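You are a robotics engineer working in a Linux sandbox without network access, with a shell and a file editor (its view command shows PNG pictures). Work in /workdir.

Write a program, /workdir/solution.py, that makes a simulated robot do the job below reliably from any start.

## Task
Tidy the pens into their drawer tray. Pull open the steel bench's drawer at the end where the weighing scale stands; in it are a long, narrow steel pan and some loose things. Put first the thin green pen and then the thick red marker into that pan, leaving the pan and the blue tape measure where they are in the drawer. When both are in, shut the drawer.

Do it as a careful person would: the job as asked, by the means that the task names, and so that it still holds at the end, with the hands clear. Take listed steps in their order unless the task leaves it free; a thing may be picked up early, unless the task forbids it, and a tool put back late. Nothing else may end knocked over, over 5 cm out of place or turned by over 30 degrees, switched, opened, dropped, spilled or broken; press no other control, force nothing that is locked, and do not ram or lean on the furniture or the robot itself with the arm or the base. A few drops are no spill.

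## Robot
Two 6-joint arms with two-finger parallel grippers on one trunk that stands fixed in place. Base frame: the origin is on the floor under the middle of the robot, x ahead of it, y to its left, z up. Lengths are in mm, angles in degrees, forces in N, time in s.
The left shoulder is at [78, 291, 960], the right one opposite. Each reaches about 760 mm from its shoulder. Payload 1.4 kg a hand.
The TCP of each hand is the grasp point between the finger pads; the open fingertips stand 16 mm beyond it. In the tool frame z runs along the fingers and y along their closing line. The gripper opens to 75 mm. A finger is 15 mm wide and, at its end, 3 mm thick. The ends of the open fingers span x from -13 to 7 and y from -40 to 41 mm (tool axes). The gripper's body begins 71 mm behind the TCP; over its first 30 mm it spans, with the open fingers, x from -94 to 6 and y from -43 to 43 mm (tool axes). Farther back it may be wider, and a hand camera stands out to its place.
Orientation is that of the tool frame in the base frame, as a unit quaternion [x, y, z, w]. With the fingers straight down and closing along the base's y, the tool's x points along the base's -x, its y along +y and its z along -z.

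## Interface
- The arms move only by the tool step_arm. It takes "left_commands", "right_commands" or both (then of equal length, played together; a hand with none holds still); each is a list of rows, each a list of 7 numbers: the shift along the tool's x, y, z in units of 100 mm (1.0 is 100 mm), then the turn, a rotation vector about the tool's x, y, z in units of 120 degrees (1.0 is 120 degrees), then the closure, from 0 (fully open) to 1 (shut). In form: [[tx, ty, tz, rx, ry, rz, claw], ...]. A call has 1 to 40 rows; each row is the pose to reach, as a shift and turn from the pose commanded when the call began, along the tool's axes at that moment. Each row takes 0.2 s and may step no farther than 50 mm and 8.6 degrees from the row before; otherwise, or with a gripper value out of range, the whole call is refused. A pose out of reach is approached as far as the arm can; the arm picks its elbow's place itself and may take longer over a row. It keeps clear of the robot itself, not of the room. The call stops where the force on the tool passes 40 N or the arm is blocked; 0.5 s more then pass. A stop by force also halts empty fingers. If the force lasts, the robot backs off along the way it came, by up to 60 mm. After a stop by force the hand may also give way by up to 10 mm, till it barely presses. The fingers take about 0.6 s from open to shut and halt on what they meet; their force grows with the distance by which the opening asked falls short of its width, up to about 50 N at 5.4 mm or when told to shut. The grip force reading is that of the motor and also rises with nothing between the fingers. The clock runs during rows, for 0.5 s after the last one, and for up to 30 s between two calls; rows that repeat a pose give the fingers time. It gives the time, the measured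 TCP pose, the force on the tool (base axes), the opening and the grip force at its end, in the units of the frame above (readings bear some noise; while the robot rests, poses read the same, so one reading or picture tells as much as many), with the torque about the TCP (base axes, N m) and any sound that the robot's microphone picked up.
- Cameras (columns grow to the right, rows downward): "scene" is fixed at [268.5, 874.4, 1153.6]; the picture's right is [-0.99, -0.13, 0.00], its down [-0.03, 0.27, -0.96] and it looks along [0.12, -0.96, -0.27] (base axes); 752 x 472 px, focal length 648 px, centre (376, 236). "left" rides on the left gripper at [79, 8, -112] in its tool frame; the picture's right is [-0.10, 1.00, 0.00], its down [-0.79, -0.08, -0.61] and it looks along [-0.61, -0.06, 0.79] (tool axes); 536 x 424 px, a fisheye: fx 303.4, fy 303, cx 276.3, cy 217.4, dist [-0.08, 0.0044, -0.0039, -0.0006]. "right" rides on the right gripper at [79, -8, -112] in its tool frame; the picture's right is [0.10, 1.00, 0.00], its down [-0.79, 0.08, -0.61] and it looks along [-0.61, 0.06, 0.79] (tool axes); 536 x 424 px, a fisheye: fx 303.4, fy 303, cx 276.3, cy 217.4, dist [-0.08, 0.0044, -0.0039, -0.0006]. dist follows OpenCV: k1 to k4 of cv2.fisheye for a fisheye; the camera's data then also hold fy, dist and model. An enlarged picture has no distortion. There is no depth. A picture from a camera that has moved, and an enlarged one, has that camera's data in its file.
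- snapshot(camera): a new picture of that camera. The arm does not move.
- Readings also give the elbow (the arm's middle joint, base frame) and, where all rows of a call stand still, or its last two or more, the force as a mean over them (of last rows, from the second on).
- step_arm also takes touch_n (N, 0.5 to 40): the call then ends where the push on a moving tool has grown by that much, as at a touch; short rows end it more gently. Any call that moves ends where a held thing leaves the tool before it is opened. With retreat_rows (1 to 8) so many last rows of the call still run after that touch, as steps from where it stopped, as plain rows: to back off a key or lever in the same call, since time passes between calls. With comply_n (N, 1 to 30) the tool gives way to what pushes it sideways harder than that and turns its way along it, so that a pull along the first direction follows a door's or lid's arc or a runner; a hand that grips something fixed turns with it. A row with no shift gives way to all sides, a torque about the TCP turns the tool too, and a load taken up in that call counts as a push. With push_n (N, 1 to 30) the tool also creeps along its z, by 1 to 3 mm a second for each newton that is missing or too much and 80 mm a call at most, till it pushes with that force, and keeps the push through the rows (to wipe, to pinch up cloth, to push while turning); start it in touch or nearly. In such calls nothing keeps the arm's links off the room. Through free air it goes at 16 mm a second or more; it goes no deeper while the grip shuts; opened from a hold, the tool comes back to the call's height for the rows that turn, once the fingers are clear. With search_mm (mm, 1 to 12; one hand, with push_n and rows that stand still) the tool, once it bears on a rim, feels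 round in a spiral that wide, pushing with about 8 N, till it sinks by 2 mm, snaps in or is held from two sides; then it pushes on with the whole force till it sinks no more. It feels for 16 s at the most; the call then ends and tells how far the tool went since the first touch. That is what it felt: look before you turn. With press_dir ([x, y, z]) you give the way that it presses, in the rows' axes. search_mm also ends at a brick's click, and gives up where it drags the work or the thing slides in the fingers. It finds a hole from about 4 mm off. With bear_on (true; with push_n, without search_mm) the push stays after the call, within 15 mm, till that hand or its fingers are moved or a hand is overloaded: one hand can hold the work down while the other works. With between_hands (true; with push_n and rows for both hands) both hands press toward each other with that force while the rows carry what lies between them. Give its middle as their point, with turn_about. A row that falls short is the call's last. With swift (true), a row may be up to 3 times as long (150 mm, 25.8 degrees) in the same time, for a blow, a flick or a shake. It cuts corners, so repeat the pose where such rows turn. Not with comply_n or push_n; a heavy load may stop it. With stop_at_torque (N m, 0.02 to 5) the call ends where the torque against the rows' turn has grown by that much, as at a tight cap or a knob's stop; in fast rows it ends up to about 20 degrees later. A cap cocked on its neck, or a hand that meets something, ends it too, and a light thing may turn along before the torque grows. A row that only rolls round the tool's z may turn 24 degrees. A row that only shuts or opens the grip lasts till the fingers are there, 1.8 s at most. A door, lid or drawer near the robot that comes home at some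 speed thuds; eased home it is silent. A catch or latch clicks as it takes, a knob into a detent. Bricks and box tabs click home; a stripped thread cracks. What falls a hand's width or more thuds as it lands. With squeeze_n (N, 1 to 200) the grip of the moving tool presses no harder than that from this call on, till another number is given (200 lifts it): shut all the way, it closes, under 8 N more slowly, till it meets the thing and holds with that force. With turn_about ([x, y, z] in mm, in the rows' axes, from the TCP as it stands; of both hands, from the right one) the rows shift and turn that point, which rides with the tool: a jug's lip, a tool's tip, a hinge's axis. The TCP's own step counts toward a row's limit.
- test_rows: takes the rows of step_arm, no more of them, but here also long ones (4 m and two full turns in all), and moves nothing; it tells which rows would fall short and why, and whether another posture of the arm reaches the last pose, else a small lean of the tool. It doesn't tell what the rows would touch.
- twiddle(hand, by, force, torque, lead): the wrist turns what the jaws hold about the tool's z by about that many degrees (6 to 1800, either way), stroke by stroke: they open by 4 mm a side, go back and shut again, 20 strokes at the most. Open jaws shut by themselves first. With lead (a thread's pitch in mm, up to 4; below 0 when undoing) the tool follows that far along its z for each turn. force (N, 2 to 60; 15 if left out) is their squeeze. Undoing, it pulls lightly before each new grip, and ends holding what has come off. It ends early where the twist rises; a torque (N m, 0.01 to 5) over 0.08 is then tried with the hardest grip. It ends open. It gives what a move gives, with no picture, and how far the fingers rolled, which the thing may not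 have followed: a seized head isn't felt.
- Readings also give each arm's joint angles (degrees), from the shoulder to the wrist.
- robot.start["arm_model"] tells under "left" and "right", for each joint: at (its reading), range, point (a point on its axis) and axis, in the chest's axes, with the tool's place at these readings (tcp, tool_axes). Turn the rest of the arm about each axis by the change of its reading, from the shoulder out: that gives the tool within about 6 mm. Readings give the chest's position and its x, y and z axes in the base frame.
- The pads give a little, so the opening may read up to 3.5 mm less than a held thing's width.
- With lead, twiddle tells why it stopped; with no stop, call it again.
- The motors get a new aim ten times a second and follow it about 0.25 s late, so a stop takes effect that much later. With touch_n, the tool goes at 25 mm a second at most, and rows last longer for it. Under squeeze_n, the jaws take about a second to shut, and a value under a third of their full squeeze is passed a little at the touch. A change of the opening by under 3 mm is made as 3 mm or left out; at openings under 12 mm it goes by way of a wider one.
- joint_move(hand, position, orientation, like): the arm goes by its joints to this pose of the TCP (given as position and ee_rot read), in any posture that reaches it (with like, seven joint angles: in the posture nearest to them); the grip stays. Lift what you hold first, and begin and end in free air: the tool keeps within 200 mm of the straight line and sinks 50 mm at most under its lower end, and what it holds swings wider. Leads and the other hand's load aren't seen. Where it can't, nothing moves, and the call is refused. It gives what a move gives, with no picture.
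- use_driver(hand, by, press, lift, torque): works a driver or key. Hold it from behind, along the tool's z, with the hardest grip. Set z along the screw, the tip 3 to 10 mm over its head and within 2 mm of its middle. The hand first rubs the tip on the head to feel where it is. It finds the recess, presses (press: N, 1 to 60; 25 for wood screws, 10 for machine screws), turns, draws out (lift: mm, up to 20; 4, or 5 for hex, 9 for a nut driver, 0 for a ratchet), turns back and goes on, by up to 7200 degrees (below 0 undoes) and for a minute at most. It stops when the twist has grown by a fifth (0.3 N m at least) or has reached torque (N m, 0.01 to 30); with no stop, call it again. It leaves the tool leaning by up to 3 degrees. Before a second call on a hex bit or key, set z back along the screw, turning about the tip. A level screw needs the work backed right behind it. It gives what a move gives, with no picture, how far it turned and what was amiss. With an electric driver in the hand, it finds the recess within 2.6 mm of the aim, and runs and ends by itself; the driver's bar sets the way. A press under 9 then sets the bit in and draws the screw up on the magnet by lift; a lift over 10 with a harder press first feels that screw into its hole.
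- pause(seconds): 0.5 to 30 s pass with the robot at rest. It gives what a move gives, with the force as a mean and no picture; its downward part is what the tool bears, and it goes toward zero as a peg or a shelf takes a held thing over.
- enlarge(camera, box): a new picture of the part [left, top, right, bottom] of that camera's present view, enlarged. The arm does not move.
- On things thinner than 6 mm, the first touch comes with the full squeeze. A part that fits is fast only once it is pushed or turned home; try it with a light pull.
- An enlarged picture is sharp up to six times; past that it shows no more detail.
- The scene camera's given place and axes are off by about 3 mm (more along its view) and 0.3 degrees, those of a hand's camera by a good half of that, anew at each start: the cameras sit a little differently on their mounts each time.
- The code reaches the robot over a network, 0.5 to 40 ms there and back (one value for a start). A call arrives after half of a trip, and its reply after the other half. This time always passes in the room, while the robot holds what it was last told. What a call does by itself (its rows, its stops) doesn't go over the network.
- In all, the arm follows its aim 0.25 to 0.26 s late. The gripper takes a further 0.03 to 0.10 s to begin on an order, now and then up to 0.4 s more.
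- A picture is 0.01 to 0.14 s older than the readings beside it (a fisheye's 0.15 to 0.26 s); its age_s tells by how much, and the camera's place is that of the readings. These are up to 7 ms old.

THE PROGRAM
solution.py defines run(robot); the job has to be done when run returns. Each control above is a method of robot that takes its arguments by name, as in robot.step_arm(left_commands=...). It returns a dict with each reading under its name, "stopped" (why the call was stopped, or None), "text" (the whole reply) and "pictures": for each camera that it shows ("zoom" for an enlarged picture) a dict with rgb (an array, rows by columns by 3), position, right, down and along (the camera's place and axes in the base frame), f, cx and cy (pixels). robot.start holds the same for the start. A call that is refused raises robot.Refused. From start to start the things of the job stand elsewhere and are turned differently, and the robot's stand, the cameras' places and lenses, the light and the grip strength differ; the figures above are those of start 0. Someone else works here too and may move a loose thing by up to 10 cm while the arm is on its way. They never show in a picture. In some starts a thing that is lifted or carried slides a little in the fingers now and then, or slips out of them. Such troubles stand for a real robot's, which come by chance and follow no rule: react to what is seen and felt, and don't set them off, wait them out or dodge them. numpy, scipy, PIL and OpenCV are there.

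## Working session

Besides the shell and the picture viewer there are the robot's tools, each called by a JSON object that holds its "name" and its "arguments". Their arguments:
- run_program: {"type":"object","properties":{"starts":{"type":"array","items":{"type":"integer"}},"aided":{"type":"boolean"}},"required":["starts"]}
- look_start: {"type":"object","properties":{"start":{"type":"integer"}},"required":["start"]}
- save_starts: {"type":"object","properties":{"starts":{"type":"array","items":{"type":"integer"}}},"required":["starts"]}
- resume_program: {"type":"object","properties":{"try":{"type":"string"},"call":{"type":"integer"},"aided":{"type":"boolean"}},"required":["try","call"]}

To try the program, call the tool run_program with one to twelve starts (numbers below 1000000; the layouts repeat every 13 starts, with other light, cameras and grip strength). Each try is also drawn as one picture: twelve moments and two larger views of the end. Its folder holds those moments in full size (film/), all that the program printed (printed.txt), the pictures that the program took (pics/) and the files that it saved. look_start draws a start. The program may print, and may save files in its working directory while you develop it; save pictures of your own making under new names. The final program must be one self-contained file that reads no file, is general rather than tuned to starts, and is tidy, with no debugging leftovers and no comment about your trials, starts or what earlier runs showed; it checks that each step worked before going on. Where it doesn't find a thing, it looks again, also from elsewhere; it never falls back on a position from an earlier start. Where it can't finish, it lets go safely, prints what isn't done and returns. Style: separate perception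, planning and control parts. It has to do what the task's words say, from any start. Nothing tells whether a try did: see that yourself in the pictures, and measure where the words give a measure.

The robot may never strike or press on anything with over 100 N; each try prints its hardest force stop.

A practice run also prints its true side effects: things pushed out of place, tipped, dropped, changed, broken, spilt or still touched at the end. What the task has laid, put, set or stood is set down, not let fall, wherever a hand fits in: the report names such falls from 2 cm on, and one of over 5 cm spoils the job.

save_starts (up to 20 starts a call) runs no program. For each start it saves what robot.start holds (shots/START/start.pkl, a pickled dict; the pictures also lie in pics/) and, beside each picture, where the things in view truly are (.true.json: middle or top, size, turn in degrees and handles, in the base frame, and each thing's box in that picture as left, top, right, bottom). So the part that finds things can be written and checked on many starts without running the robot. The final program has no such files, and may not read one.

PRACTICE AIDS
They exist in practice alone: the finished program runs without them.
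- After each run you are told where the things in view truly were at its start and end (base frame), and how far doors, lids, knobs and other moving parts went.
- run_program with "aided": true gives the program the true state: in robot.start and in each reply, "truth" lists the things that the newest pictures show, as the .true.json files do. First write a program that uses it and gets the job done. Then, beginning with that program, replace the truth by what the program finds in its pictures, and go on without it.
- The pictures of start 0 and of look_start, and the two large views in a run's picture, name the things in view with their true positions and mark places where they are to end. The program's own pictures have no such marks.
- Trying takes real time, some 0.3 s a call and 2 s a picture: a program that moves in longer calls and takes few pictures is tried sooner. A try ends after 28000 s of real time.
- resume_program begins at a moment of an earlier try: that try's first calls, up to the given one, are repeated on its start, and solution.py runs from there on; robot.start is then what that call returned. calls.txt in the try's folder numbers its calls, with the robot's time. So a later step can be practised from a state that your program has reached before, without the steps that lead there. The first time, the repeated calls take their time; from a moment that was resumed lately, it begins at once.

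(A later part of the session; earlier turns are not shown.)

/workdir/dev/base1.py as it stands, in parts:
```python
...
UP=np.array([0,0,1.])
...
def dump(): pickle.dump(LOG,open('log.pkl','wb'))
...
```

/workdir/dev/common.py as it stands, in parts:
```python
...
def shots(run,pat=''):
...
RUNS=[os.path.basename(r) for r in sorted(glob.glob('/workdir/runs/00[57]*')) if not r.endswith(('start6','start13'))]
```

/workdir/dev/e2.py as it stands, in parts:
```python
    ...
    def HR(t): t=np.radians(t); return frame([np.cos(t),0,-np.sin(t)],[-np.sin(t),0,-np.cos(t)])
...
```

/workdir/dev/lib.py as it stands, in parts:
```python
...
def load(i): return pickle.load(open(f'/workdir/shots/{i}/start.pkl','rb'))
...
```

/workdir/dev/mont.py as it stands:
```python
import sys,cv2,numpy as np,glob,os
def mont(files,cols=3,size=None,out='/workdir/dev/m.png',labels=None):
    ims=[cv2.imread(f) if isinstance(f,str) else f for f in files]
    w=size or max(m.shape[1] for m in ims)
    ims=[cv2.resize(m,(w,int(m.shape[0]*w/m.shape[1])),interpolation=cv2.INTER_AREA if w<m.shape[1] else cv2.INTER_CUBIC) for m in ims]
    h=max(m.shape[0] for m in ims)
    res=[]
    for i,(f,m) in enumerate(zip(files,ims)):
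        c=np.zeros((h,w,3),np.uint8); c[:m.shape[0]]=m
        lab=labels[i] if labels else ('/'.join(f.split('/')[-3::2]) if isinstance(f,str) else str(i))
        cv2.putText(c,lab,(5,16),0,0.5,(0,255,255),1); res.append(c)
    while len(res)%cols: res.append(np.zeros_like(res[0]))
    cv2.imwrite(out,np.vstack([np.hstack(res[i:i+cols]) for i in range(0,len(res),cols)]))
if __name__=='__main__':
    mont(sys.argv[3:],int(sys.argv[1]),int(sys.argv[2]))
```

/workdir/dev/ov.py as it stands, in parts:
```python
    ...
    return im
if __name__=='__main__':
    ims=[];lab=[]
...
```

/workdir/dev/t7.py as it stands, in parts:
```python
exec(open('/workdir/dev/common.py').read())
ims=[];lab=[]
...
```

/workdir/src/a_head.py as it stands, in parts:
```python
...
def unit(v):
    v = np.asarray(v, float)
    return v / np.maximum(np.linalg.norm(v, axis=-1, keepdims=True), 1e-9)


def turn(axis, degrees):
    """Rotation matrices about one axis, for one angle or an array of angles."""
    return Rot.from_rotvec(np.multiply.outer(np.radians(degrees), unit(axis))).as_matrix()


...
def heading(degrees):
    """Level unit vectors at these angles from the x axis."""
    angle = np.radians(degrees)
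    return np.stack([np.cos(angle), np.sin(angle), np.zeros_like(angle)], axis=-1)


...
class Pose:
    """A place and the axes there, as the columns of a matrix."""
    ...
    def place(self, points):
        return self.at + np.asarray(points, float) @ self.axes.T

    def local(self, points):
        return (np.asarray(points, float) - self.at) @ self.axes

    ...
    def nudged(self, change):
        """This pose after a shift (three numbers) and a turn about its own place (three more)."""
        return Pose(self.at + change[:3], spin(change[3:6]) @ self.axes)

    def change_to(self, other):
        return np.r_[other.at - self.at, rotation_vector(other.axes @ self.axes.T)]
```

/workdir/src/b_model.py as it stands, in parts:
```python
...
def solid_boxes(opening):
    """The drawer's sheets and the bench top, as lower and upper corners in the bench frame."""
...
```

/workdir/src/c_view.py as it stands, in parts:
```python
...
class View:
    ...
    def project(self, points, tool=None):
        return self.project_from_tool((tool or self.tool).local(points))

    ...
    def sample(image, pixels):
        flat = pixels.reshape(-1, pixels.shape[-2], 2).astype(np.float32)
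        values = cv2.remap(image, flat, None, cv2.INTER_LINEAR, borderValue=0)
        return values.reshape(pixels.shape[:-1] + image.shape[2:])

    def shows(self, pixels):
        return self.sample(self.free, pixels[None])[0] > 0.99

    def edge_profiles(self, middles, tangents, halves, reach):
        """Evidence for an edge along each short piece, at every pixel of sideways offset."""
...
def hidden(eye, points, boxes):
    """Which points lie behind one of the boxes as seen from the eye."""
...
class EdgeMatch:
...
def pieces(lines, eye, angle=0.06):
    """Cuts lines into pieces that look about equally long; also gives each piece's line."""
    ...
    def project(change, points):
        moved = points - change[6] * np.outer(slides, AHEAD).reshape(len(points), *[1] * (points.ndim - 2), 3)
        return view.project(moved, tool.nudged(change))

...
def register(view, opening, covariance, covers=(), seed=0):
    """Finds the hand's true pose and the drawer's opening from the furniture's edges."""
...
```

View /workdir/dev/m.png

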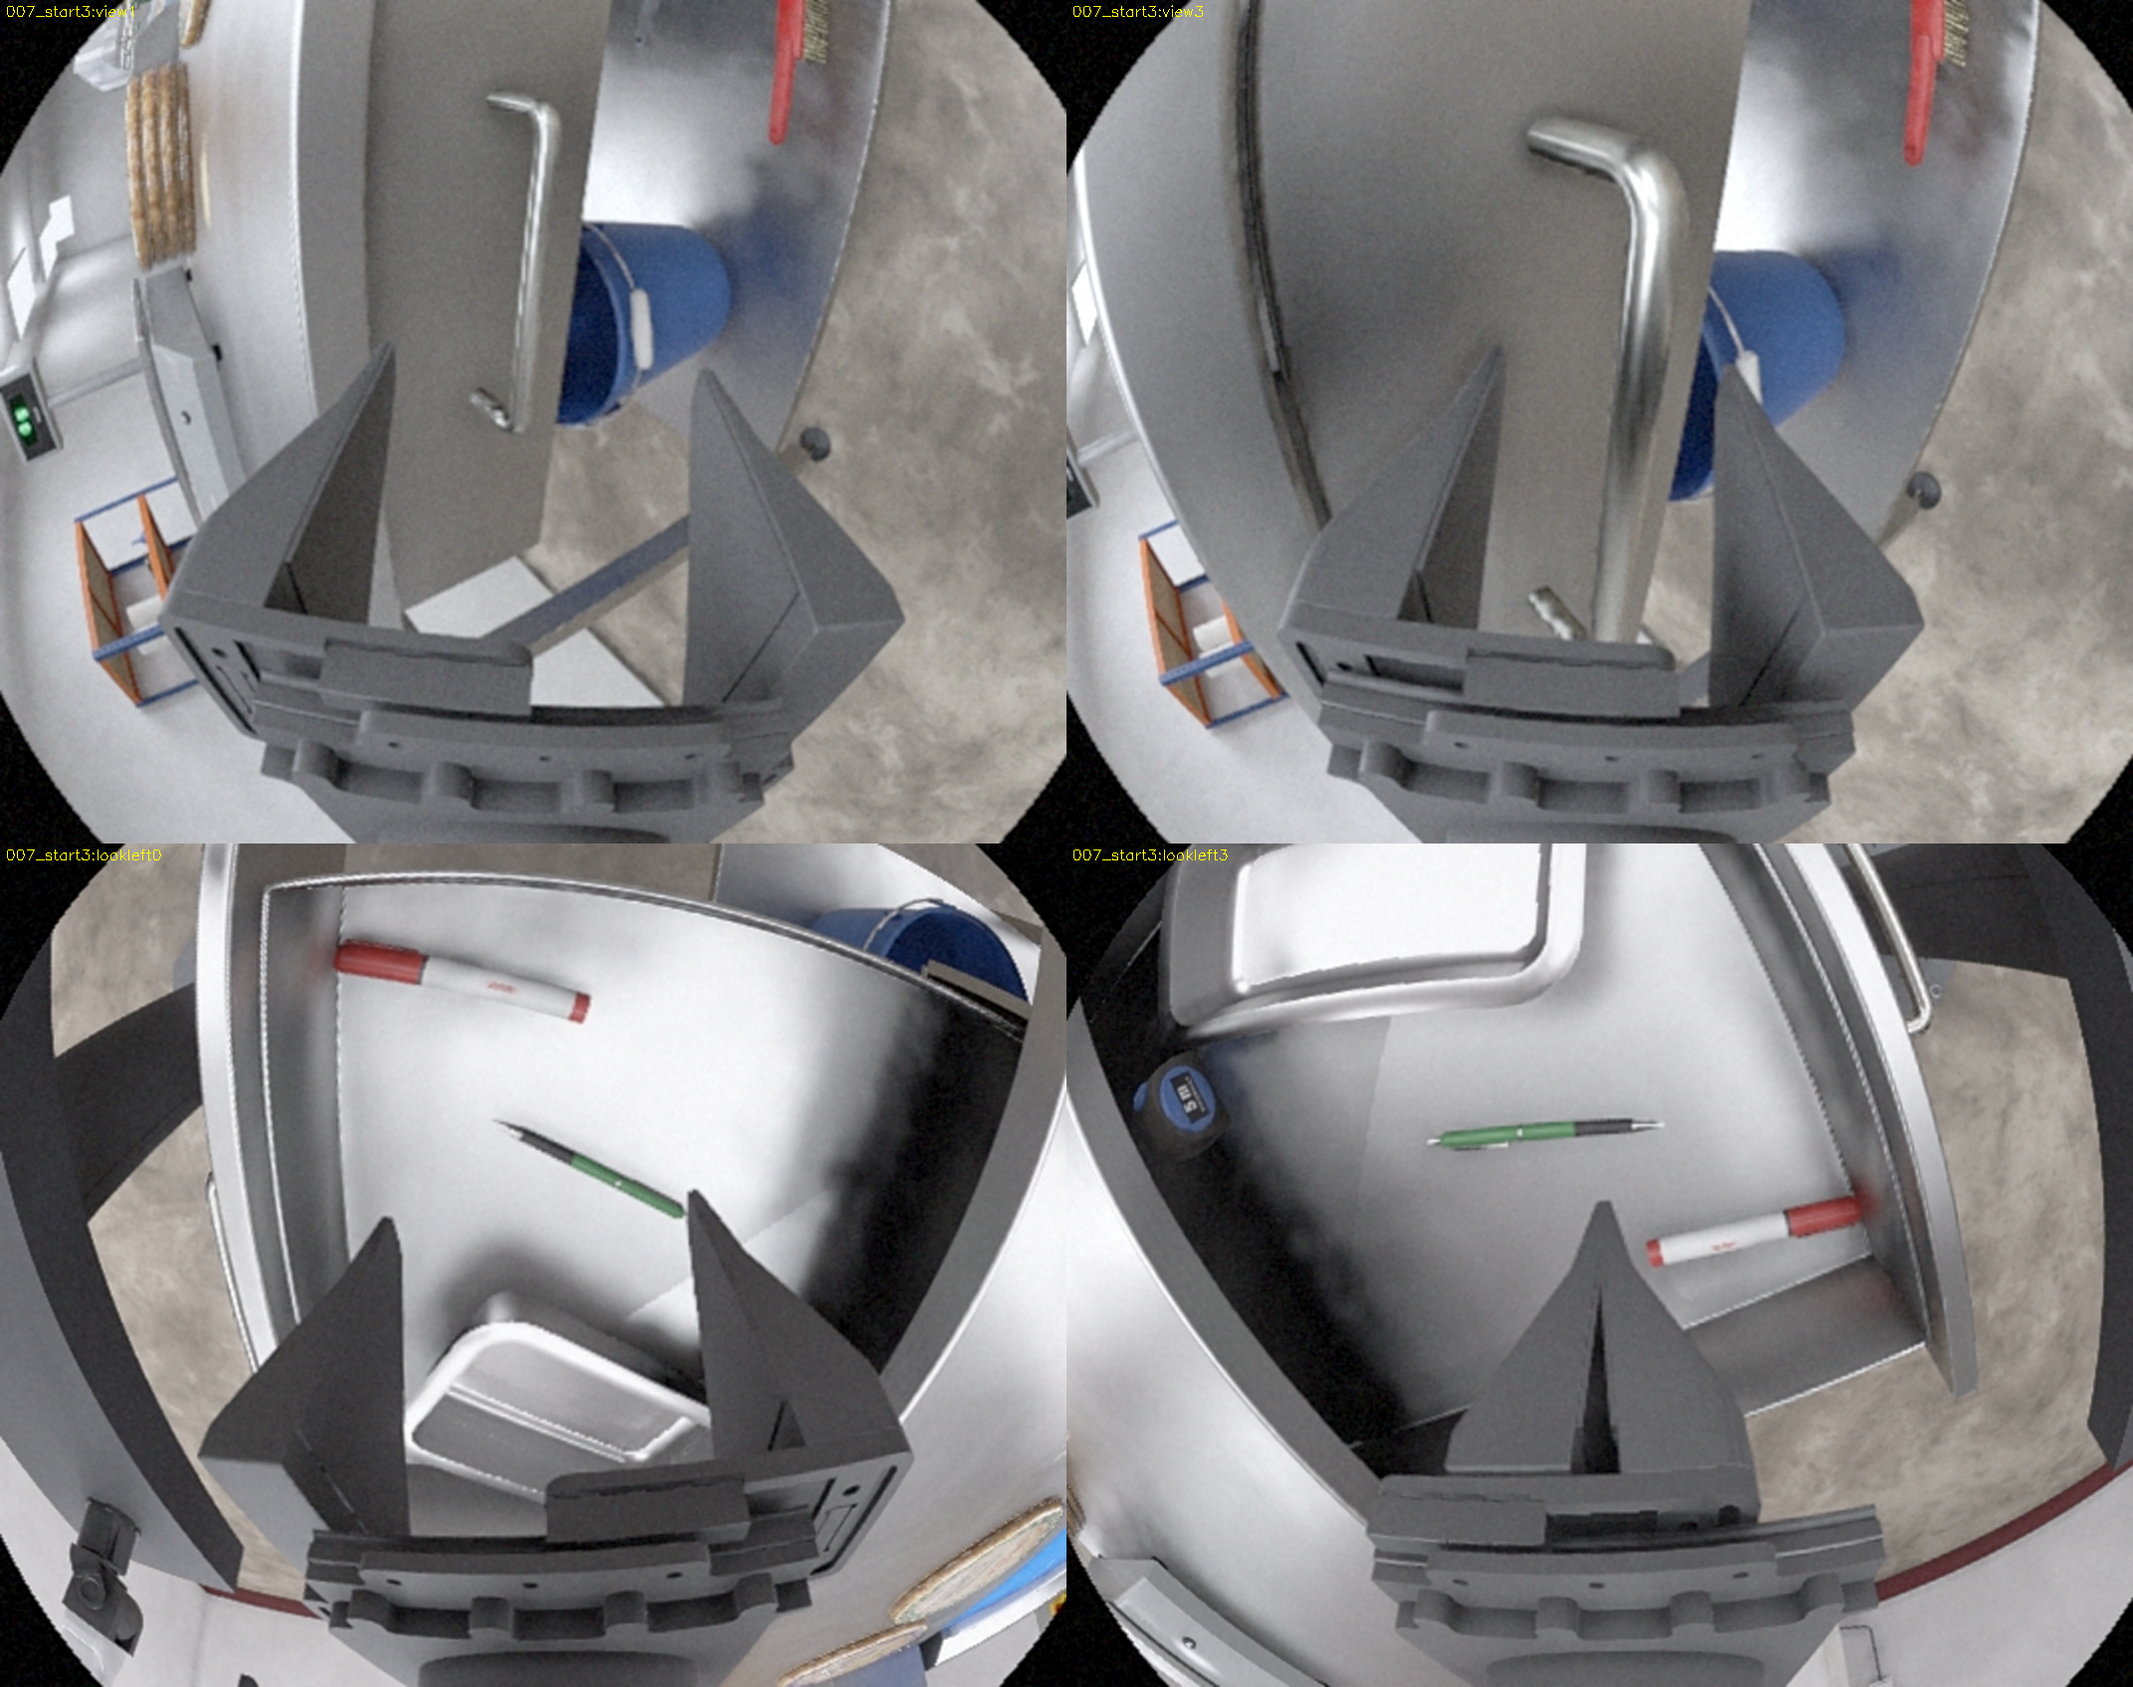

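```bash
cd /workdir && cat > dev/ba.py <<'EOF'
exec(open('/workdir/dev/common.py').read())
import itertools
G=dict(HH=84.,HR=6.,PF=42.,PB=58.,PH=265.,PBOT=720.,PT=860.,WF=60.,WH=247.,WT=838.,FL=735.,BF=22.,BU=865.,BT=900.,BF2=24.,
       PANL=132.5,PANW=81.,PANZ=799.,INL=119.,INW=68.,INZ=799.,RING=-64.,CAP=44.,GREEN=-22.,WF2=60.,WH2=247.,WT2=838.)
SIG=dict(HR=.3,PANL=.3,PANW=.3,PANZ=1.,FL=1.)
keys=list(G); g0=np.array([G[k] for k in keys]); sg=np.array([SIG.get(k,15.) for k in keys])
def model(g,v,eye):
    d=dict(zip(keys,g)); L=[];N=[]
    def add(n,a,b,sl=1): L.append(np.array([a,b],float)-sl*v.opening*AHEAD); N.append(n)
    add('ptf',[d['PF'],-d['PH'],d['PT']],[d['PF'],d['PH'],d['PT']])
    add('ptb',[d['PB'],-d['PH'],d['PT']],[d['PB'],d['PH'],d['PT']])
    add('pbot',[d['PF'],-d['PH'],d['PBOT']],[d['PF'],d['PH'],d['PBOT']])
    add('wft',[d['WF2'],-d['WH'],d['WT2']],[d['WF2'],d['WH'],d['WT2']])
    add('wfb',[d['WF'],-d['WH'],d['FL']],[d['WF'],d['WH'],d['FL']])
    rods=[('bar',[0,15-d['HH'],790],[0,d['HH']-15,790])]
    for s in (1,-1):
        add('pend',[d['PF'],s*d['PH'],d['PBOT']],[d['PF'],s*d['PH'],d['PT']])
        add('ptend',[d['PF'],s*d['PH'],d['PT']],[d['PB'],s*d['PH'],d['PT']])
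        add('wst',[d['WF'],s*d['WH2'],d['WT']],[d['WF']+v.opening+1,s*d['WH2'],d['WT']])
        add('wsb',[d['WF'],s*d['WH'],d['FL']],[d['WF']+v.opening+1,s*d['WH'],d['FL']])
        rods.append(('leg',[14,s*d['HH'],790],[d['PF']-4,s*d['HH'],790]))
    for n,a,b in rods:
        a=np.array(a,float);b=np.array(b,float); o=d['HR']*unit(np.cross(b-a,a-v.opening*AHEAD-eye))
        add(n,a+o,b+o); add(n,a-o,b-o)
    add('btop',[d['BF2'],-450,d['BT']],[d['BF2'],450,d['BT']],0)
    add('bund',[d['BF'],-450,d['BU']],[d['BF'],450,d['BU']],0)
    if v.opening>300 and 'look' in v.name:
        c,yaw=v.truth['small steel pan']; u=heading(yaw); w=np.cross(UP,u); c=c*[1,1,0]
        for n,a,b,z,r in (('pano',d['PANL'],d['PANW'],d['PANZ'],35),('pani',d['INL'],d['INW'],d['INZ'],25)):
            for s in (1,-1):
                add(n,c+s*b*w-(a-r)*u+z*UP,c+s*b*w+(a-r)*u+z*UP,0)
                add(n,c+s*a*u-(b-r)*w+z*UP,c+s*a*u+(b-r)*w+z*UP,0)
    return np.array(L),N
def pts(g,v):
    d=dict(zip(keys,g))
    c,yaw=v.truth['marker pen']; u=heading(yaw); c2,yaw2=v.truth['pen']
    return np.array([c+u*d['RING'],c+u*d['CAP'],c2+heading(yaw2)*d['GREEN']])
def blobs(v):
    f=cv2.GaussianBlur(v.rgb.astype(np.float32),(0,0),.8)+12; r,g_,b=np.moveaxis(np.log(f),-1,0)
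    out=[]
    for m in (r-np.maximum(g_,b)>.45, g_-np.maximum(r,b)>.2):
        n,lab,st,cen=cv2.connectedComponentsWithStats(m.astype(np.uint8))
        out.append([(cen[i],st[i,4]) for i in range(1,n) if st[i,4]>12])
    return out
if __name__=='__main__':
  V=[]
  C=np.diag(np.array([7,7,7,2.5,2.5,2.5,.1])**2)
  if os.path.exists('/tmp/ba0.pkl'): init=pickle.load(open('/tmp/ba0.pkl','rb'))
  else: init={}
  for run in RUNS:
    for v in shots(run):
        v.tool0=v.tool
        if v.name not in init: init[v.name]=v.tool.change_to(register(v,v.opening,C).tool)
        v.c=init[v.name].copy(); V.append(v)
  pickle.dump(init,open('/tmp/ba0.pkl','wb'))
  g=g0.copy()
  if len(sys.argv)>1: g=pickle.load(open('/tmp/ba1.pkl','rb'))[0]; 
  Pi=np.diag(1/np.array([8,8,8,3,3,3.])**2)
  for it,(reach,sc) in enumerate([(12,4),(12,3),(10,3),(10,2.5),(8,2),(8,2),(6,1.5),(6,1.5),(5,1),(5,1),(4,.8),(4,.8)]):
    A=np.diag(1/sg**2); bb=-(g-g0)/sg**2; S=[]; stats={}
    for v in V:
        tool=v.tool0.nudged(v.c); eye=tool.place(v.mount.at)
        L,N=model(g,v,eye); ends,own=pieces(L,eye); mid=ends.mean(1)
        fr=np.linalg.norm(mid-L[own,0],axis=1)/np.linalg.norm(L[own,1]-L[own,0],axis=1)
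        globals().update(dict(PANEL_FRONT=g[2],PANEL_BACK=g[3],PANEL_TOP=g[6],WALL_FRONT=g[7],WALL_HALF=g[8],WALL_TOP=g[9],BENCH_FRONT=g[11],BENCH_UNDERSIDE=g[12]))
        keep=~hidden(eye,mid,solid_boxes(v.opening))
        if 'look' in v.name:
            c,yaw=v.truth['small steel pan']; P=Pose(c*[1,1,0],turn(UP,yaw))
            keep&=~hidden(P.local(eye),P.local(mid),np.array([[[-130,-80,740],[130,80,796]]]))
        px=v.project(ends,tool); sp=px[:,1]-px[:,0]; o=v.project(mid,tool)
        keep&=np.abs(o-[268,212]).max(1)<280
        own,fr,sp,o=own[keep],fr[keep],sp[keep],o[keep]
        ev,seen,nor=v.edge_profiles(o,unit(sp),np.linalg.norm(sp,axis=1)/2,reach)
        offs=np.arange(-reach,reach+1)
        wv=ev*np.exp(-.5*(offs/(2*sc))**2); k=wv.argmax(1); e=ev[np.arange(len(k)),k]*(wv.max(1)>0)
        off=offs[k].astype(float)
        # subpixel
        t=unit(sp); pp=o[:,None,None]+np.linspace(-1,1,7)[None,:,None,None]*(sp/2)[:,None,None]+(off[:,None]+np.arange(-4,5))[:,None,:,None]*nor[:,None,None]
        sl=np.linalg.norm(ndimage.gaussian_filter1d(v.sample(v.tone,pp),.8,axis=2,order=1).mean(1),axis=-1)
        den=sl[:,3]-2*sl[:,4]+sl[:,5]; off+=np.clip(.5*(sl[:,3]-sl[:,5])/np.minimum(den,-1e-3),-.6,.6)
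        w=e*(e>.3)*np.minimum(np.linalg.norm(sp,axis=1)/16,1)/(1+(off/sc)**2)/.7**2
        w/=1+np.bincount(own,e>.3)[own]/6
        tg=[]
        if 'look' in v.name:
            reds,greens=blobs(v); q=v.project(pts(g,v),tool); c,yaw=v.truth['marker pen']; c2,yaw2=v.truth['pen']
            for i,(bl,ee) in enumerate(((reds,[c+heading(yaw)*s for s in (-75,75,0)]),(reds,[c+heading(yaw)*s+[0,0,-9] for s in (-75,75,0)]),(greens,[c2+heading(yaw2)*s for s in (-75,75,0)]))):
                ee=np.array(ee)
                if bl and v.shows(v.project(ee,tool)).all() and not hidden(eye,ee,solid_boxes(v.opening)).any():
                    b=min(bl,key=lambda b:np.linalg.norm(b[0]-q[i]))
                    if np.linalg.norm(b[0]-q[i])<20: tg.append((i,b[0]))
        def f(gg,cc):
            tl=v.tool0.nudged(cc); LL,_=model(gg,v,eye); m=LL[own,0]+(LL[own,1]-LL[own,0])*fr[:,None]
            r=np.sum((v.project(m,tl)-o)*nor,1)-off
            if tg: q=v.project(pts(gg,v),tl); r=np.r_[r,np.concatenate([q[i]-p for i,p in tg])]
            return r
        r=f(g,v.c); w=np.r_[w,1/1.0**2/(1+(r[len(w):]/(1.5*sc))**2)]
        Jg=np.column_stack([(f(g+d*.1,v.c)-r)*10 for d in np.eye(len(g))]); Jc=np.column_stack([(f(g,v.c+d*.1)-r)*10 for d in np.eye(6)])
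        Acc=(Jc.T*w)@Jc+Pi; Agc=(Jg.T*w)@Jc; bc=-(Jc.T*w)@r-Pi@v.c; Ai=np.linalg.inv(Acc)
        A+=(Jg.T*w)@Jg-Agc@Ai@Agc.T; bb+=-(Jg.T*w)@r-Agc@Ai@bc; S.append((Ai,Agc,bc)); v.cov=Ai
        for n,x,ee,ss in zip(np.array(N)[own],off,e,seen[:,reach]):
            if ss: stats.setdefault(n,[]).append((ee>.3 and abs(x)<1.5))
        for j,(i,_) in enumerate(tg): stats.setdefault('pt%d'%i,[]).append(np.linalg.norm(r[len(off)+2*j:len(off)+2*j+2])<2)
    dg=np.linalg.solve(A,bb); g=g+dg
    for v,(Ai,Agc,bc) in zip(V,S): v.c=v.c+Ai@(bc-Agc.T@dg)
    if it%3==2: print(it,{k:round(x,1) for k,x in zip(keys,g.tolist())}); print('  ',{str(k):(len(x),round(float(np.mean(x)),2)) for k,x in stats.items()})
  print('sd',{k:round(x,2) for k,x in zip(keys,np.sqrt(np.diag(np.linalg.inv(A))).tolist())})
  pickle.dump((g,{v.name:v.c for v in V},{v.name:v.cov for v in V}),open('/tmp/ba1.pkl','wb'))
EOF
time python3 dev/ba.py
```

```text
2 {'HH': 84.6, 'HR': 5.0, 'PF': 42.1, 'PB': 57.7, 'PH': 266.4, 'PBOT': 720.4, 'PT': 858.7, 'WF': 60.7, 'WH': 244.7, 'WT': 834.0, 'FL': 732.3, 'BF': 27.2, 'BU': 863.6, 'BT': 896.8, 'BF2': 25.0, 'PANL': 132.7, 'PANW': 81.1, 'PANZ': 796.9, 'INL': 118.4, 'INW': 66.8, 'INZ': 798.1, 'RING': -65.5, 'CAP': 45.2, 'GREEN': -31.5, 'WF2': 59.8, 'WH2': 245.0, 'WT2': 836.4}
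   {'pbot': (1156, 0.9), 'pend': (98, 0.79), 'bar': (1862, 0.63), 'leg': (524, 0.57), 'btop': (1494, 0.84), 'bund': (1606, 0.82), 'ptf': (2082, 0.9), 'ptb': (2109, 0.88), 'wst': (1459, 0.87), 'wft': (1489, 0.84), 'wfb': (1063, 0.82), 'wsb': (812, 0.9), 'pano': (1749, 0.66), 'pani': (1681, 0.75), 'ptend': (89, 0.16), 'pt2': (39, 0.0), 'pt0': (47, 0.23), 'pt1': (56, 0.43)}
5 {'HH': 84.5, 'HR': 4.9, 'PF': 42.6, 'PB': 58.0, 'PH': 268.8, 'PBOT': 719.1, 'PT': 858.3, 'WF': 58.2, 'WH': 247.4, 'WT': 832.7, 'FL': 735.0, 'BF': 27.1, 'BU': 863.3, 'BT': 896.0, 'BF2': 25.1, 'PANL': 133.1, 'PANW': 81.2, 'PANZ': 796.7, 'INL': 118.1, 'INW': 66.5, 'INZ': 797.9, 'RING': -65.1, 'CAP': 45.2, 'GREEN': -34.0, 'WF2': 60.1, 'WH2': 244.3, 'WT2': 836.0}
   {'pbot': (1160, 0.91), 'pend': (104, 0.71), 'bar': (1878, 0.72), 'leg': (536, 0.68), 'btop': (1491, 0.91), 'bund': (1597, 0.9), 'ptf': (2064, 0.91), 'ptb': (2115, 0.88), 'wst': (1466, 0.91), 'wft': (1491, 0.89), 'pano': (1752, 0.77), 'pani': (1673, 0.85), 'ptend': (86, 0.34), 'pt2': (38, 0.08), 'pt1': (53, 0.53), 'pt0': (44, 0.39)}
8 {'HH': 84.6, 'HR': 5.0, 'PF': 42.9, 'PB': 58.2, 'PH': 269.6, 'PBOT': 718.4, 'PT': 858.5, 'WF': 59.9, 'WH': 246.7, 'WT': 831.9, 'FL': 729.6, 'BF': 26.6, 'BU': 863.5, 'BT': 896.2, 'BF2': 24.5, 'PANL': 133.0, 'PANW': 81.3, 'PANZ': 796.9, 'INL': 117.8, 'INW': 66.3, 'INZ': 797.9, 'RING': -64.9, 'CAP': 45.2, 'GREEN': -35.3, 'WF2': 60.3, 'WH2': 244.0, 'WT2': 836.2}
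   {'pbot': (1152, 0.92), 'pend': (105, 0.8), 'bar': (1875, 0.75), 'leg': (545, 0.69), 'btop': (1487, 0.92), 'bund': (1599, 0.91), 'ptf': (2003, 0.92), 'ptb': (2121, 0.89), 'wst': (1470, 0.93), 'wft': (1486, 0.9), 'wfb': (447, 0.52), 'pano': (1759, 0.82), 'pani': (1669, 0.88), 'wsb': (248, 0.77), 'ptend': (85, 0.62), 'pt2': (38, 0.18), 'pt0': (49, 0.49), 'pt1': (55, 0.62)}
11 {'HH': 84.7, 'HR': 5.1, 'PF': 43.0, 'PB': 58.1, 'PH': 269.9, 'PBOT': 718.2, 'PT': 858.4, 'WF': 60.5, 'WH': 246.7, 'WT': 831.6, 'FL': 732.5, 'BF': 26.5, 'BU': 863.5, 'BT': 896.1, 'BF2': 24.6, 'PANL': 133.0, 'PANW': 81.3, 'PANZ': 797.1, 'INL': 117.7, 'INW': 66.2, 'INZ': 798.1, 'RING': -64.9, 'CAP': 45.1, 'GREEN': -35.7, 'WF2': 60.2, 'WH2': 243.8, 'WT2': 836.0}
   {'pbot': (1151, 0.92), 'pend': (103, 0.83), 'bar': (1870, 0.78), 'leg': (552, 0.68), 'btop': (1490, 0.92), 'bund': (1596, 0.91), 'ptf': (1986, 0.92), 'ptb': (2121, 0.87), 'wst': (1470, 0.91), 'wft': (1485, 0.91), 'wfb': (1140, 0.43), 'wsb': (955, 0.65), 'pano': (1756, 0.82), 'pani': (1670, 0.88), 'ptend': (84, 0.69), 'pt2': (38, 0.24), 'pt0': (48, 0.48), 'pt1': (55, 0.62)}
sd {'HH': 0.15, 'HR': 0.02, 'PF': 0.08, 'PB': 0.08, 'PH': 0.24, 'PBOT': 0.28, 'PT': 0.16, 'WF': 0.12, 'WH': 0.16, 'WT': 0.19, 'FL': 0.29, 'BF': 0.27, 'BU': 0.18, 'BT': 0.2, 'BF2': 0.26, 'PANL': 0.08, 'PANW': 0.06, 'PANZ': 0.18, 'INL': 0.08, 'INW': 0.06, 'INZ': 0.18, 'RING': 0.25, 'CAP': 0.25, 'GREEN': 0.39, 'WF2': 0.1, 'WH2': 0.12, 'WT2': 0.31}
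real	1m39.863s
user	1m33.097s
sys	0m4.416s
```

```bash
cd /workdir && python3 - <<'EOF'
import re
s=open('dev/ba.py').read()
s=s.replace("BENCH_UNDERSIDE=g[12]))","BENCH_UNDERSIDE=g[12],FLOOR=g[10]-1,PANEL_HALF=g[4],PANEL_BOTTOM=g[5],BENCH_TOP=g[13]))")
s=s.replace("if len(sys.argv)>1: g=pickle.load(open('/tmp/ba1.pkl','rb'))[0]; ","""if len(sys.argv)>1:
    g,cc,_=pickle.load(open('/tmp/ba1.pkl','rb')); g[10]=734
    for v in V: v.c=cc[v.name]""")
s=s.replace("[(12,4),(12,3),(10,3),(10,2.5),(8,2),(8,2),(6,1.5),(6,1.5),(5,1),(5,1),(4,.8),(4,.8)]","[(8,2),(8,2),(6,1.5),(6,1.5),(5,1),(5,1),(4,.8),(4,.8),(4,.8)]")
s=s.replace("/(1+(r[len(w):]/(1.5*sc))**2)]","/(1+(r[len(w):]/4)**2)]").replace("dict(HR=.3,","dict(HR=1,")
open('dev/ba.py','w').write(s)
EOF
time python3 dev/ba.py 1
cat > dev/t8.py <<'EOF'
import sys; args=sys.argv[1:]; __name__='x'
exec(open('/workdir/dev/ba.py').read())
g,cc,_=pickle.load(open('/tmp/ba1.pkl','rb'))
ims=[];lab=[]
for run,pat in [a.split(':') for a in args]:
  for v in shots(run,pat):
    sc=2; im=cv2.resize((255*(v.rgb[:,:,::-1]/255.)**.7).astype(np.uint8),None,fx=sc,fy=sc,interpolation=cv2.INTER_CUBIC)
    tool=v.tool.nudged(cc[v.name]); eye=tool.place(v.mount.at); L,N=model(g,v,eye); ends,own=pieces(L,eye)
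    for e in ends:
        uv=(v.project(np.linspace(e[0],e[1],5)[1:3],tool)+.5)*sc-.5
        cv2.polylines(im,[(uv*16).astype(np.int32)],False,(0,255,0),1,cv2.LINE_AA,4)
    for p in v.project(pts(g,v),tool): cv2.circle(im,tuple(int(x) for x in (p+.5)*sc),3,(255,255,0),1)
    ims.append(im); lab.append(v.name)
mont(ims,2,labels=lab)
EOF
python3 dev/t8.py 007_start3:view1 007_start3:view4 007_start3:lookleft0 007_start3:lookleft3
```

```text
2 {'HH': 84.8, 'HR': 5.0, 'PF': 43.0, 'PB': 58.2, 'PH': 270.2, 'PBOT': 718.4, 'PT': 858.2, 'WF': 62.5, 'WH': 245.3, 'WT': 831.5, 'FL': 731.8, 'BF': 26.9, 'BU': 863.2, 'BT': 895.9, 'BF2': 24.8, 'PANL': 133.0, 'PANW': 81.2, 'PANZ': 796.7, 'INL': 117.8, 'INW': 66.2, 'INZ': 797.9, 'RING': -64.9, 'CAP': 45.1, 'GREEN': -34.5, 'WF2': 60.2, 'WH2': 243.6, 'WT2': 835.2}
   {'pbot': (1129, 0.92), 'pend': (93, 0.89), 'bar': (1873, 0.77), 'leg': (556, 0.67), 'btop': (1490, 0.92), 'bund': (1601, 0.92), 'ptf': (2008, 0.92), 'ptb': (2127, 0.88), 'wst': (1470, 0.93), 'wsb': (969, 0.73), 'wft': (1478, 0.89), 'wfb': (1053, 0.84), 'pano': (1752, 0.82), 'pani': (1672, 0.88), 'ptend': (82, 0.67), 'pt2': (38, 0.16), 'pt0': (47, 0.51), 'pt1': (54, 0.65)}
5 {'HH': 85.0, 'HR': 5.0, 'PF': 43.0, 'PB': 58.1, 'PH': 270.6, 'PBOT': 718.2, 'PT': 858.2, 'WF': 63.1, 'WH': 243.9, 'WT': 831.7, 'FL': 733.2, 'BF': 27.0, 'BU': 863.2, 'BT': 896.0, 'BF2': 24.9, 'PANL': 133.1, 'PANW': 81.3, 'PANZ': 796.9, 'INL': 117.8, 'INW': 66.2, 'INZ': 798.0, 'RING': -64.9, 'CAP': 45.2, 'GREEN': -34.5, 'WF2': 60.0, 'WH2': 243.7, 'WT2': 834.9}
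   {'pbot': (1128, 0.92), 'pend': (93, 0.91), 'bar': (1871, 0.78), 'leg': (559, 0.67), 'btop': (1492, 0.93), 'bund': (1600, 0.92), 'ptf': (1978, 0.92), 'ptb': (2126, 0.87), 'wst': (1468, 0.94), 'wsb': (967, 0.71), 'wft': (1473, 0.92), 'wfb': (1071, 0.91), 'pano': (1756, 0.82), 'pani': (1669, 0.88), 'ptend': (82, 0.63), 'pt2': (38, 0.13), 'pt1': (54, 0.67), 'pt0': (45, 0.53)}
8 {'HH': 85.3, 'HR': 5.1, 'PF': 43.1, 'PB': 58.1, 'PH': 270.5, 'PBOT': 718.1, 'PT': 858.4, 'WF': 63.4, 'WH': 242.3, 'WT': 831.9, 'FL': 734.6, 'BF': 26.9, 'BU': 863.4, 'BT': 896.3, 'BF2': 24.7, 'PANL': 133.0, 'PANW': 81.3, 'PANZ': 797.1, 'INL': 117.7, 'INW': 66.1, 'INZ': 798.2, 'RING': -64.9, 'CAP': 45.1, 'GREEN': -34.7, 'WF2': 59.9, 'WH2': 243.4, 'WT2': 835.0}
   {'pbot': (1129, 0.91), 'pend': (93, 0.9), 'bar': (1876, 0.78), 'leg': (562, 0.65), 'btop': (1489, 0.93), 'bund': (1597, 0.91), 'ptf': (1982, 0.92), 'ptb': (2126, 0.85), 'wst': (1469, 0.93), 'wsb': (948, 0.86), 'wft': (1466, 0.92), 'wfb': (1071, 0.92), 'pano': (1759, 0.83), 'pani': (1666, 0.88), 'ptend': (80, 0.65), 'pt2': (38, 0.16), 'pt1': (53, 0.7), 'pt0': (44, 0.59)}
sd {'HH': 0.15, 'HR': 0.02, 'PF': 0.08, 'PB': 0.08, 'PH': 0.24, 'PBOT': 0.28, 'PT': 0.16, 'WF': 0.09, 'WH': 0.15, 'WT': 0.18, 'FL': 0.25, 'BF': 0.27, 'BU': 0.18, 'BT': 0.2, 'BF2': 0.26, 'PANL': 0.08, 'PANW': 0.06, 'PANZ': 0.17, 'INL': 0.08, 'INW': 0.05, 'INZ': 0.18, 'RING': 0.21, 'CAP': 0.21, 'GREEN': 0.3, 'WF2': 0.1, 'WH2': 0.11, 'WT2': 0.3}
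real	0m27.173s
user	0m25.201s
sys	0m2.370s
```

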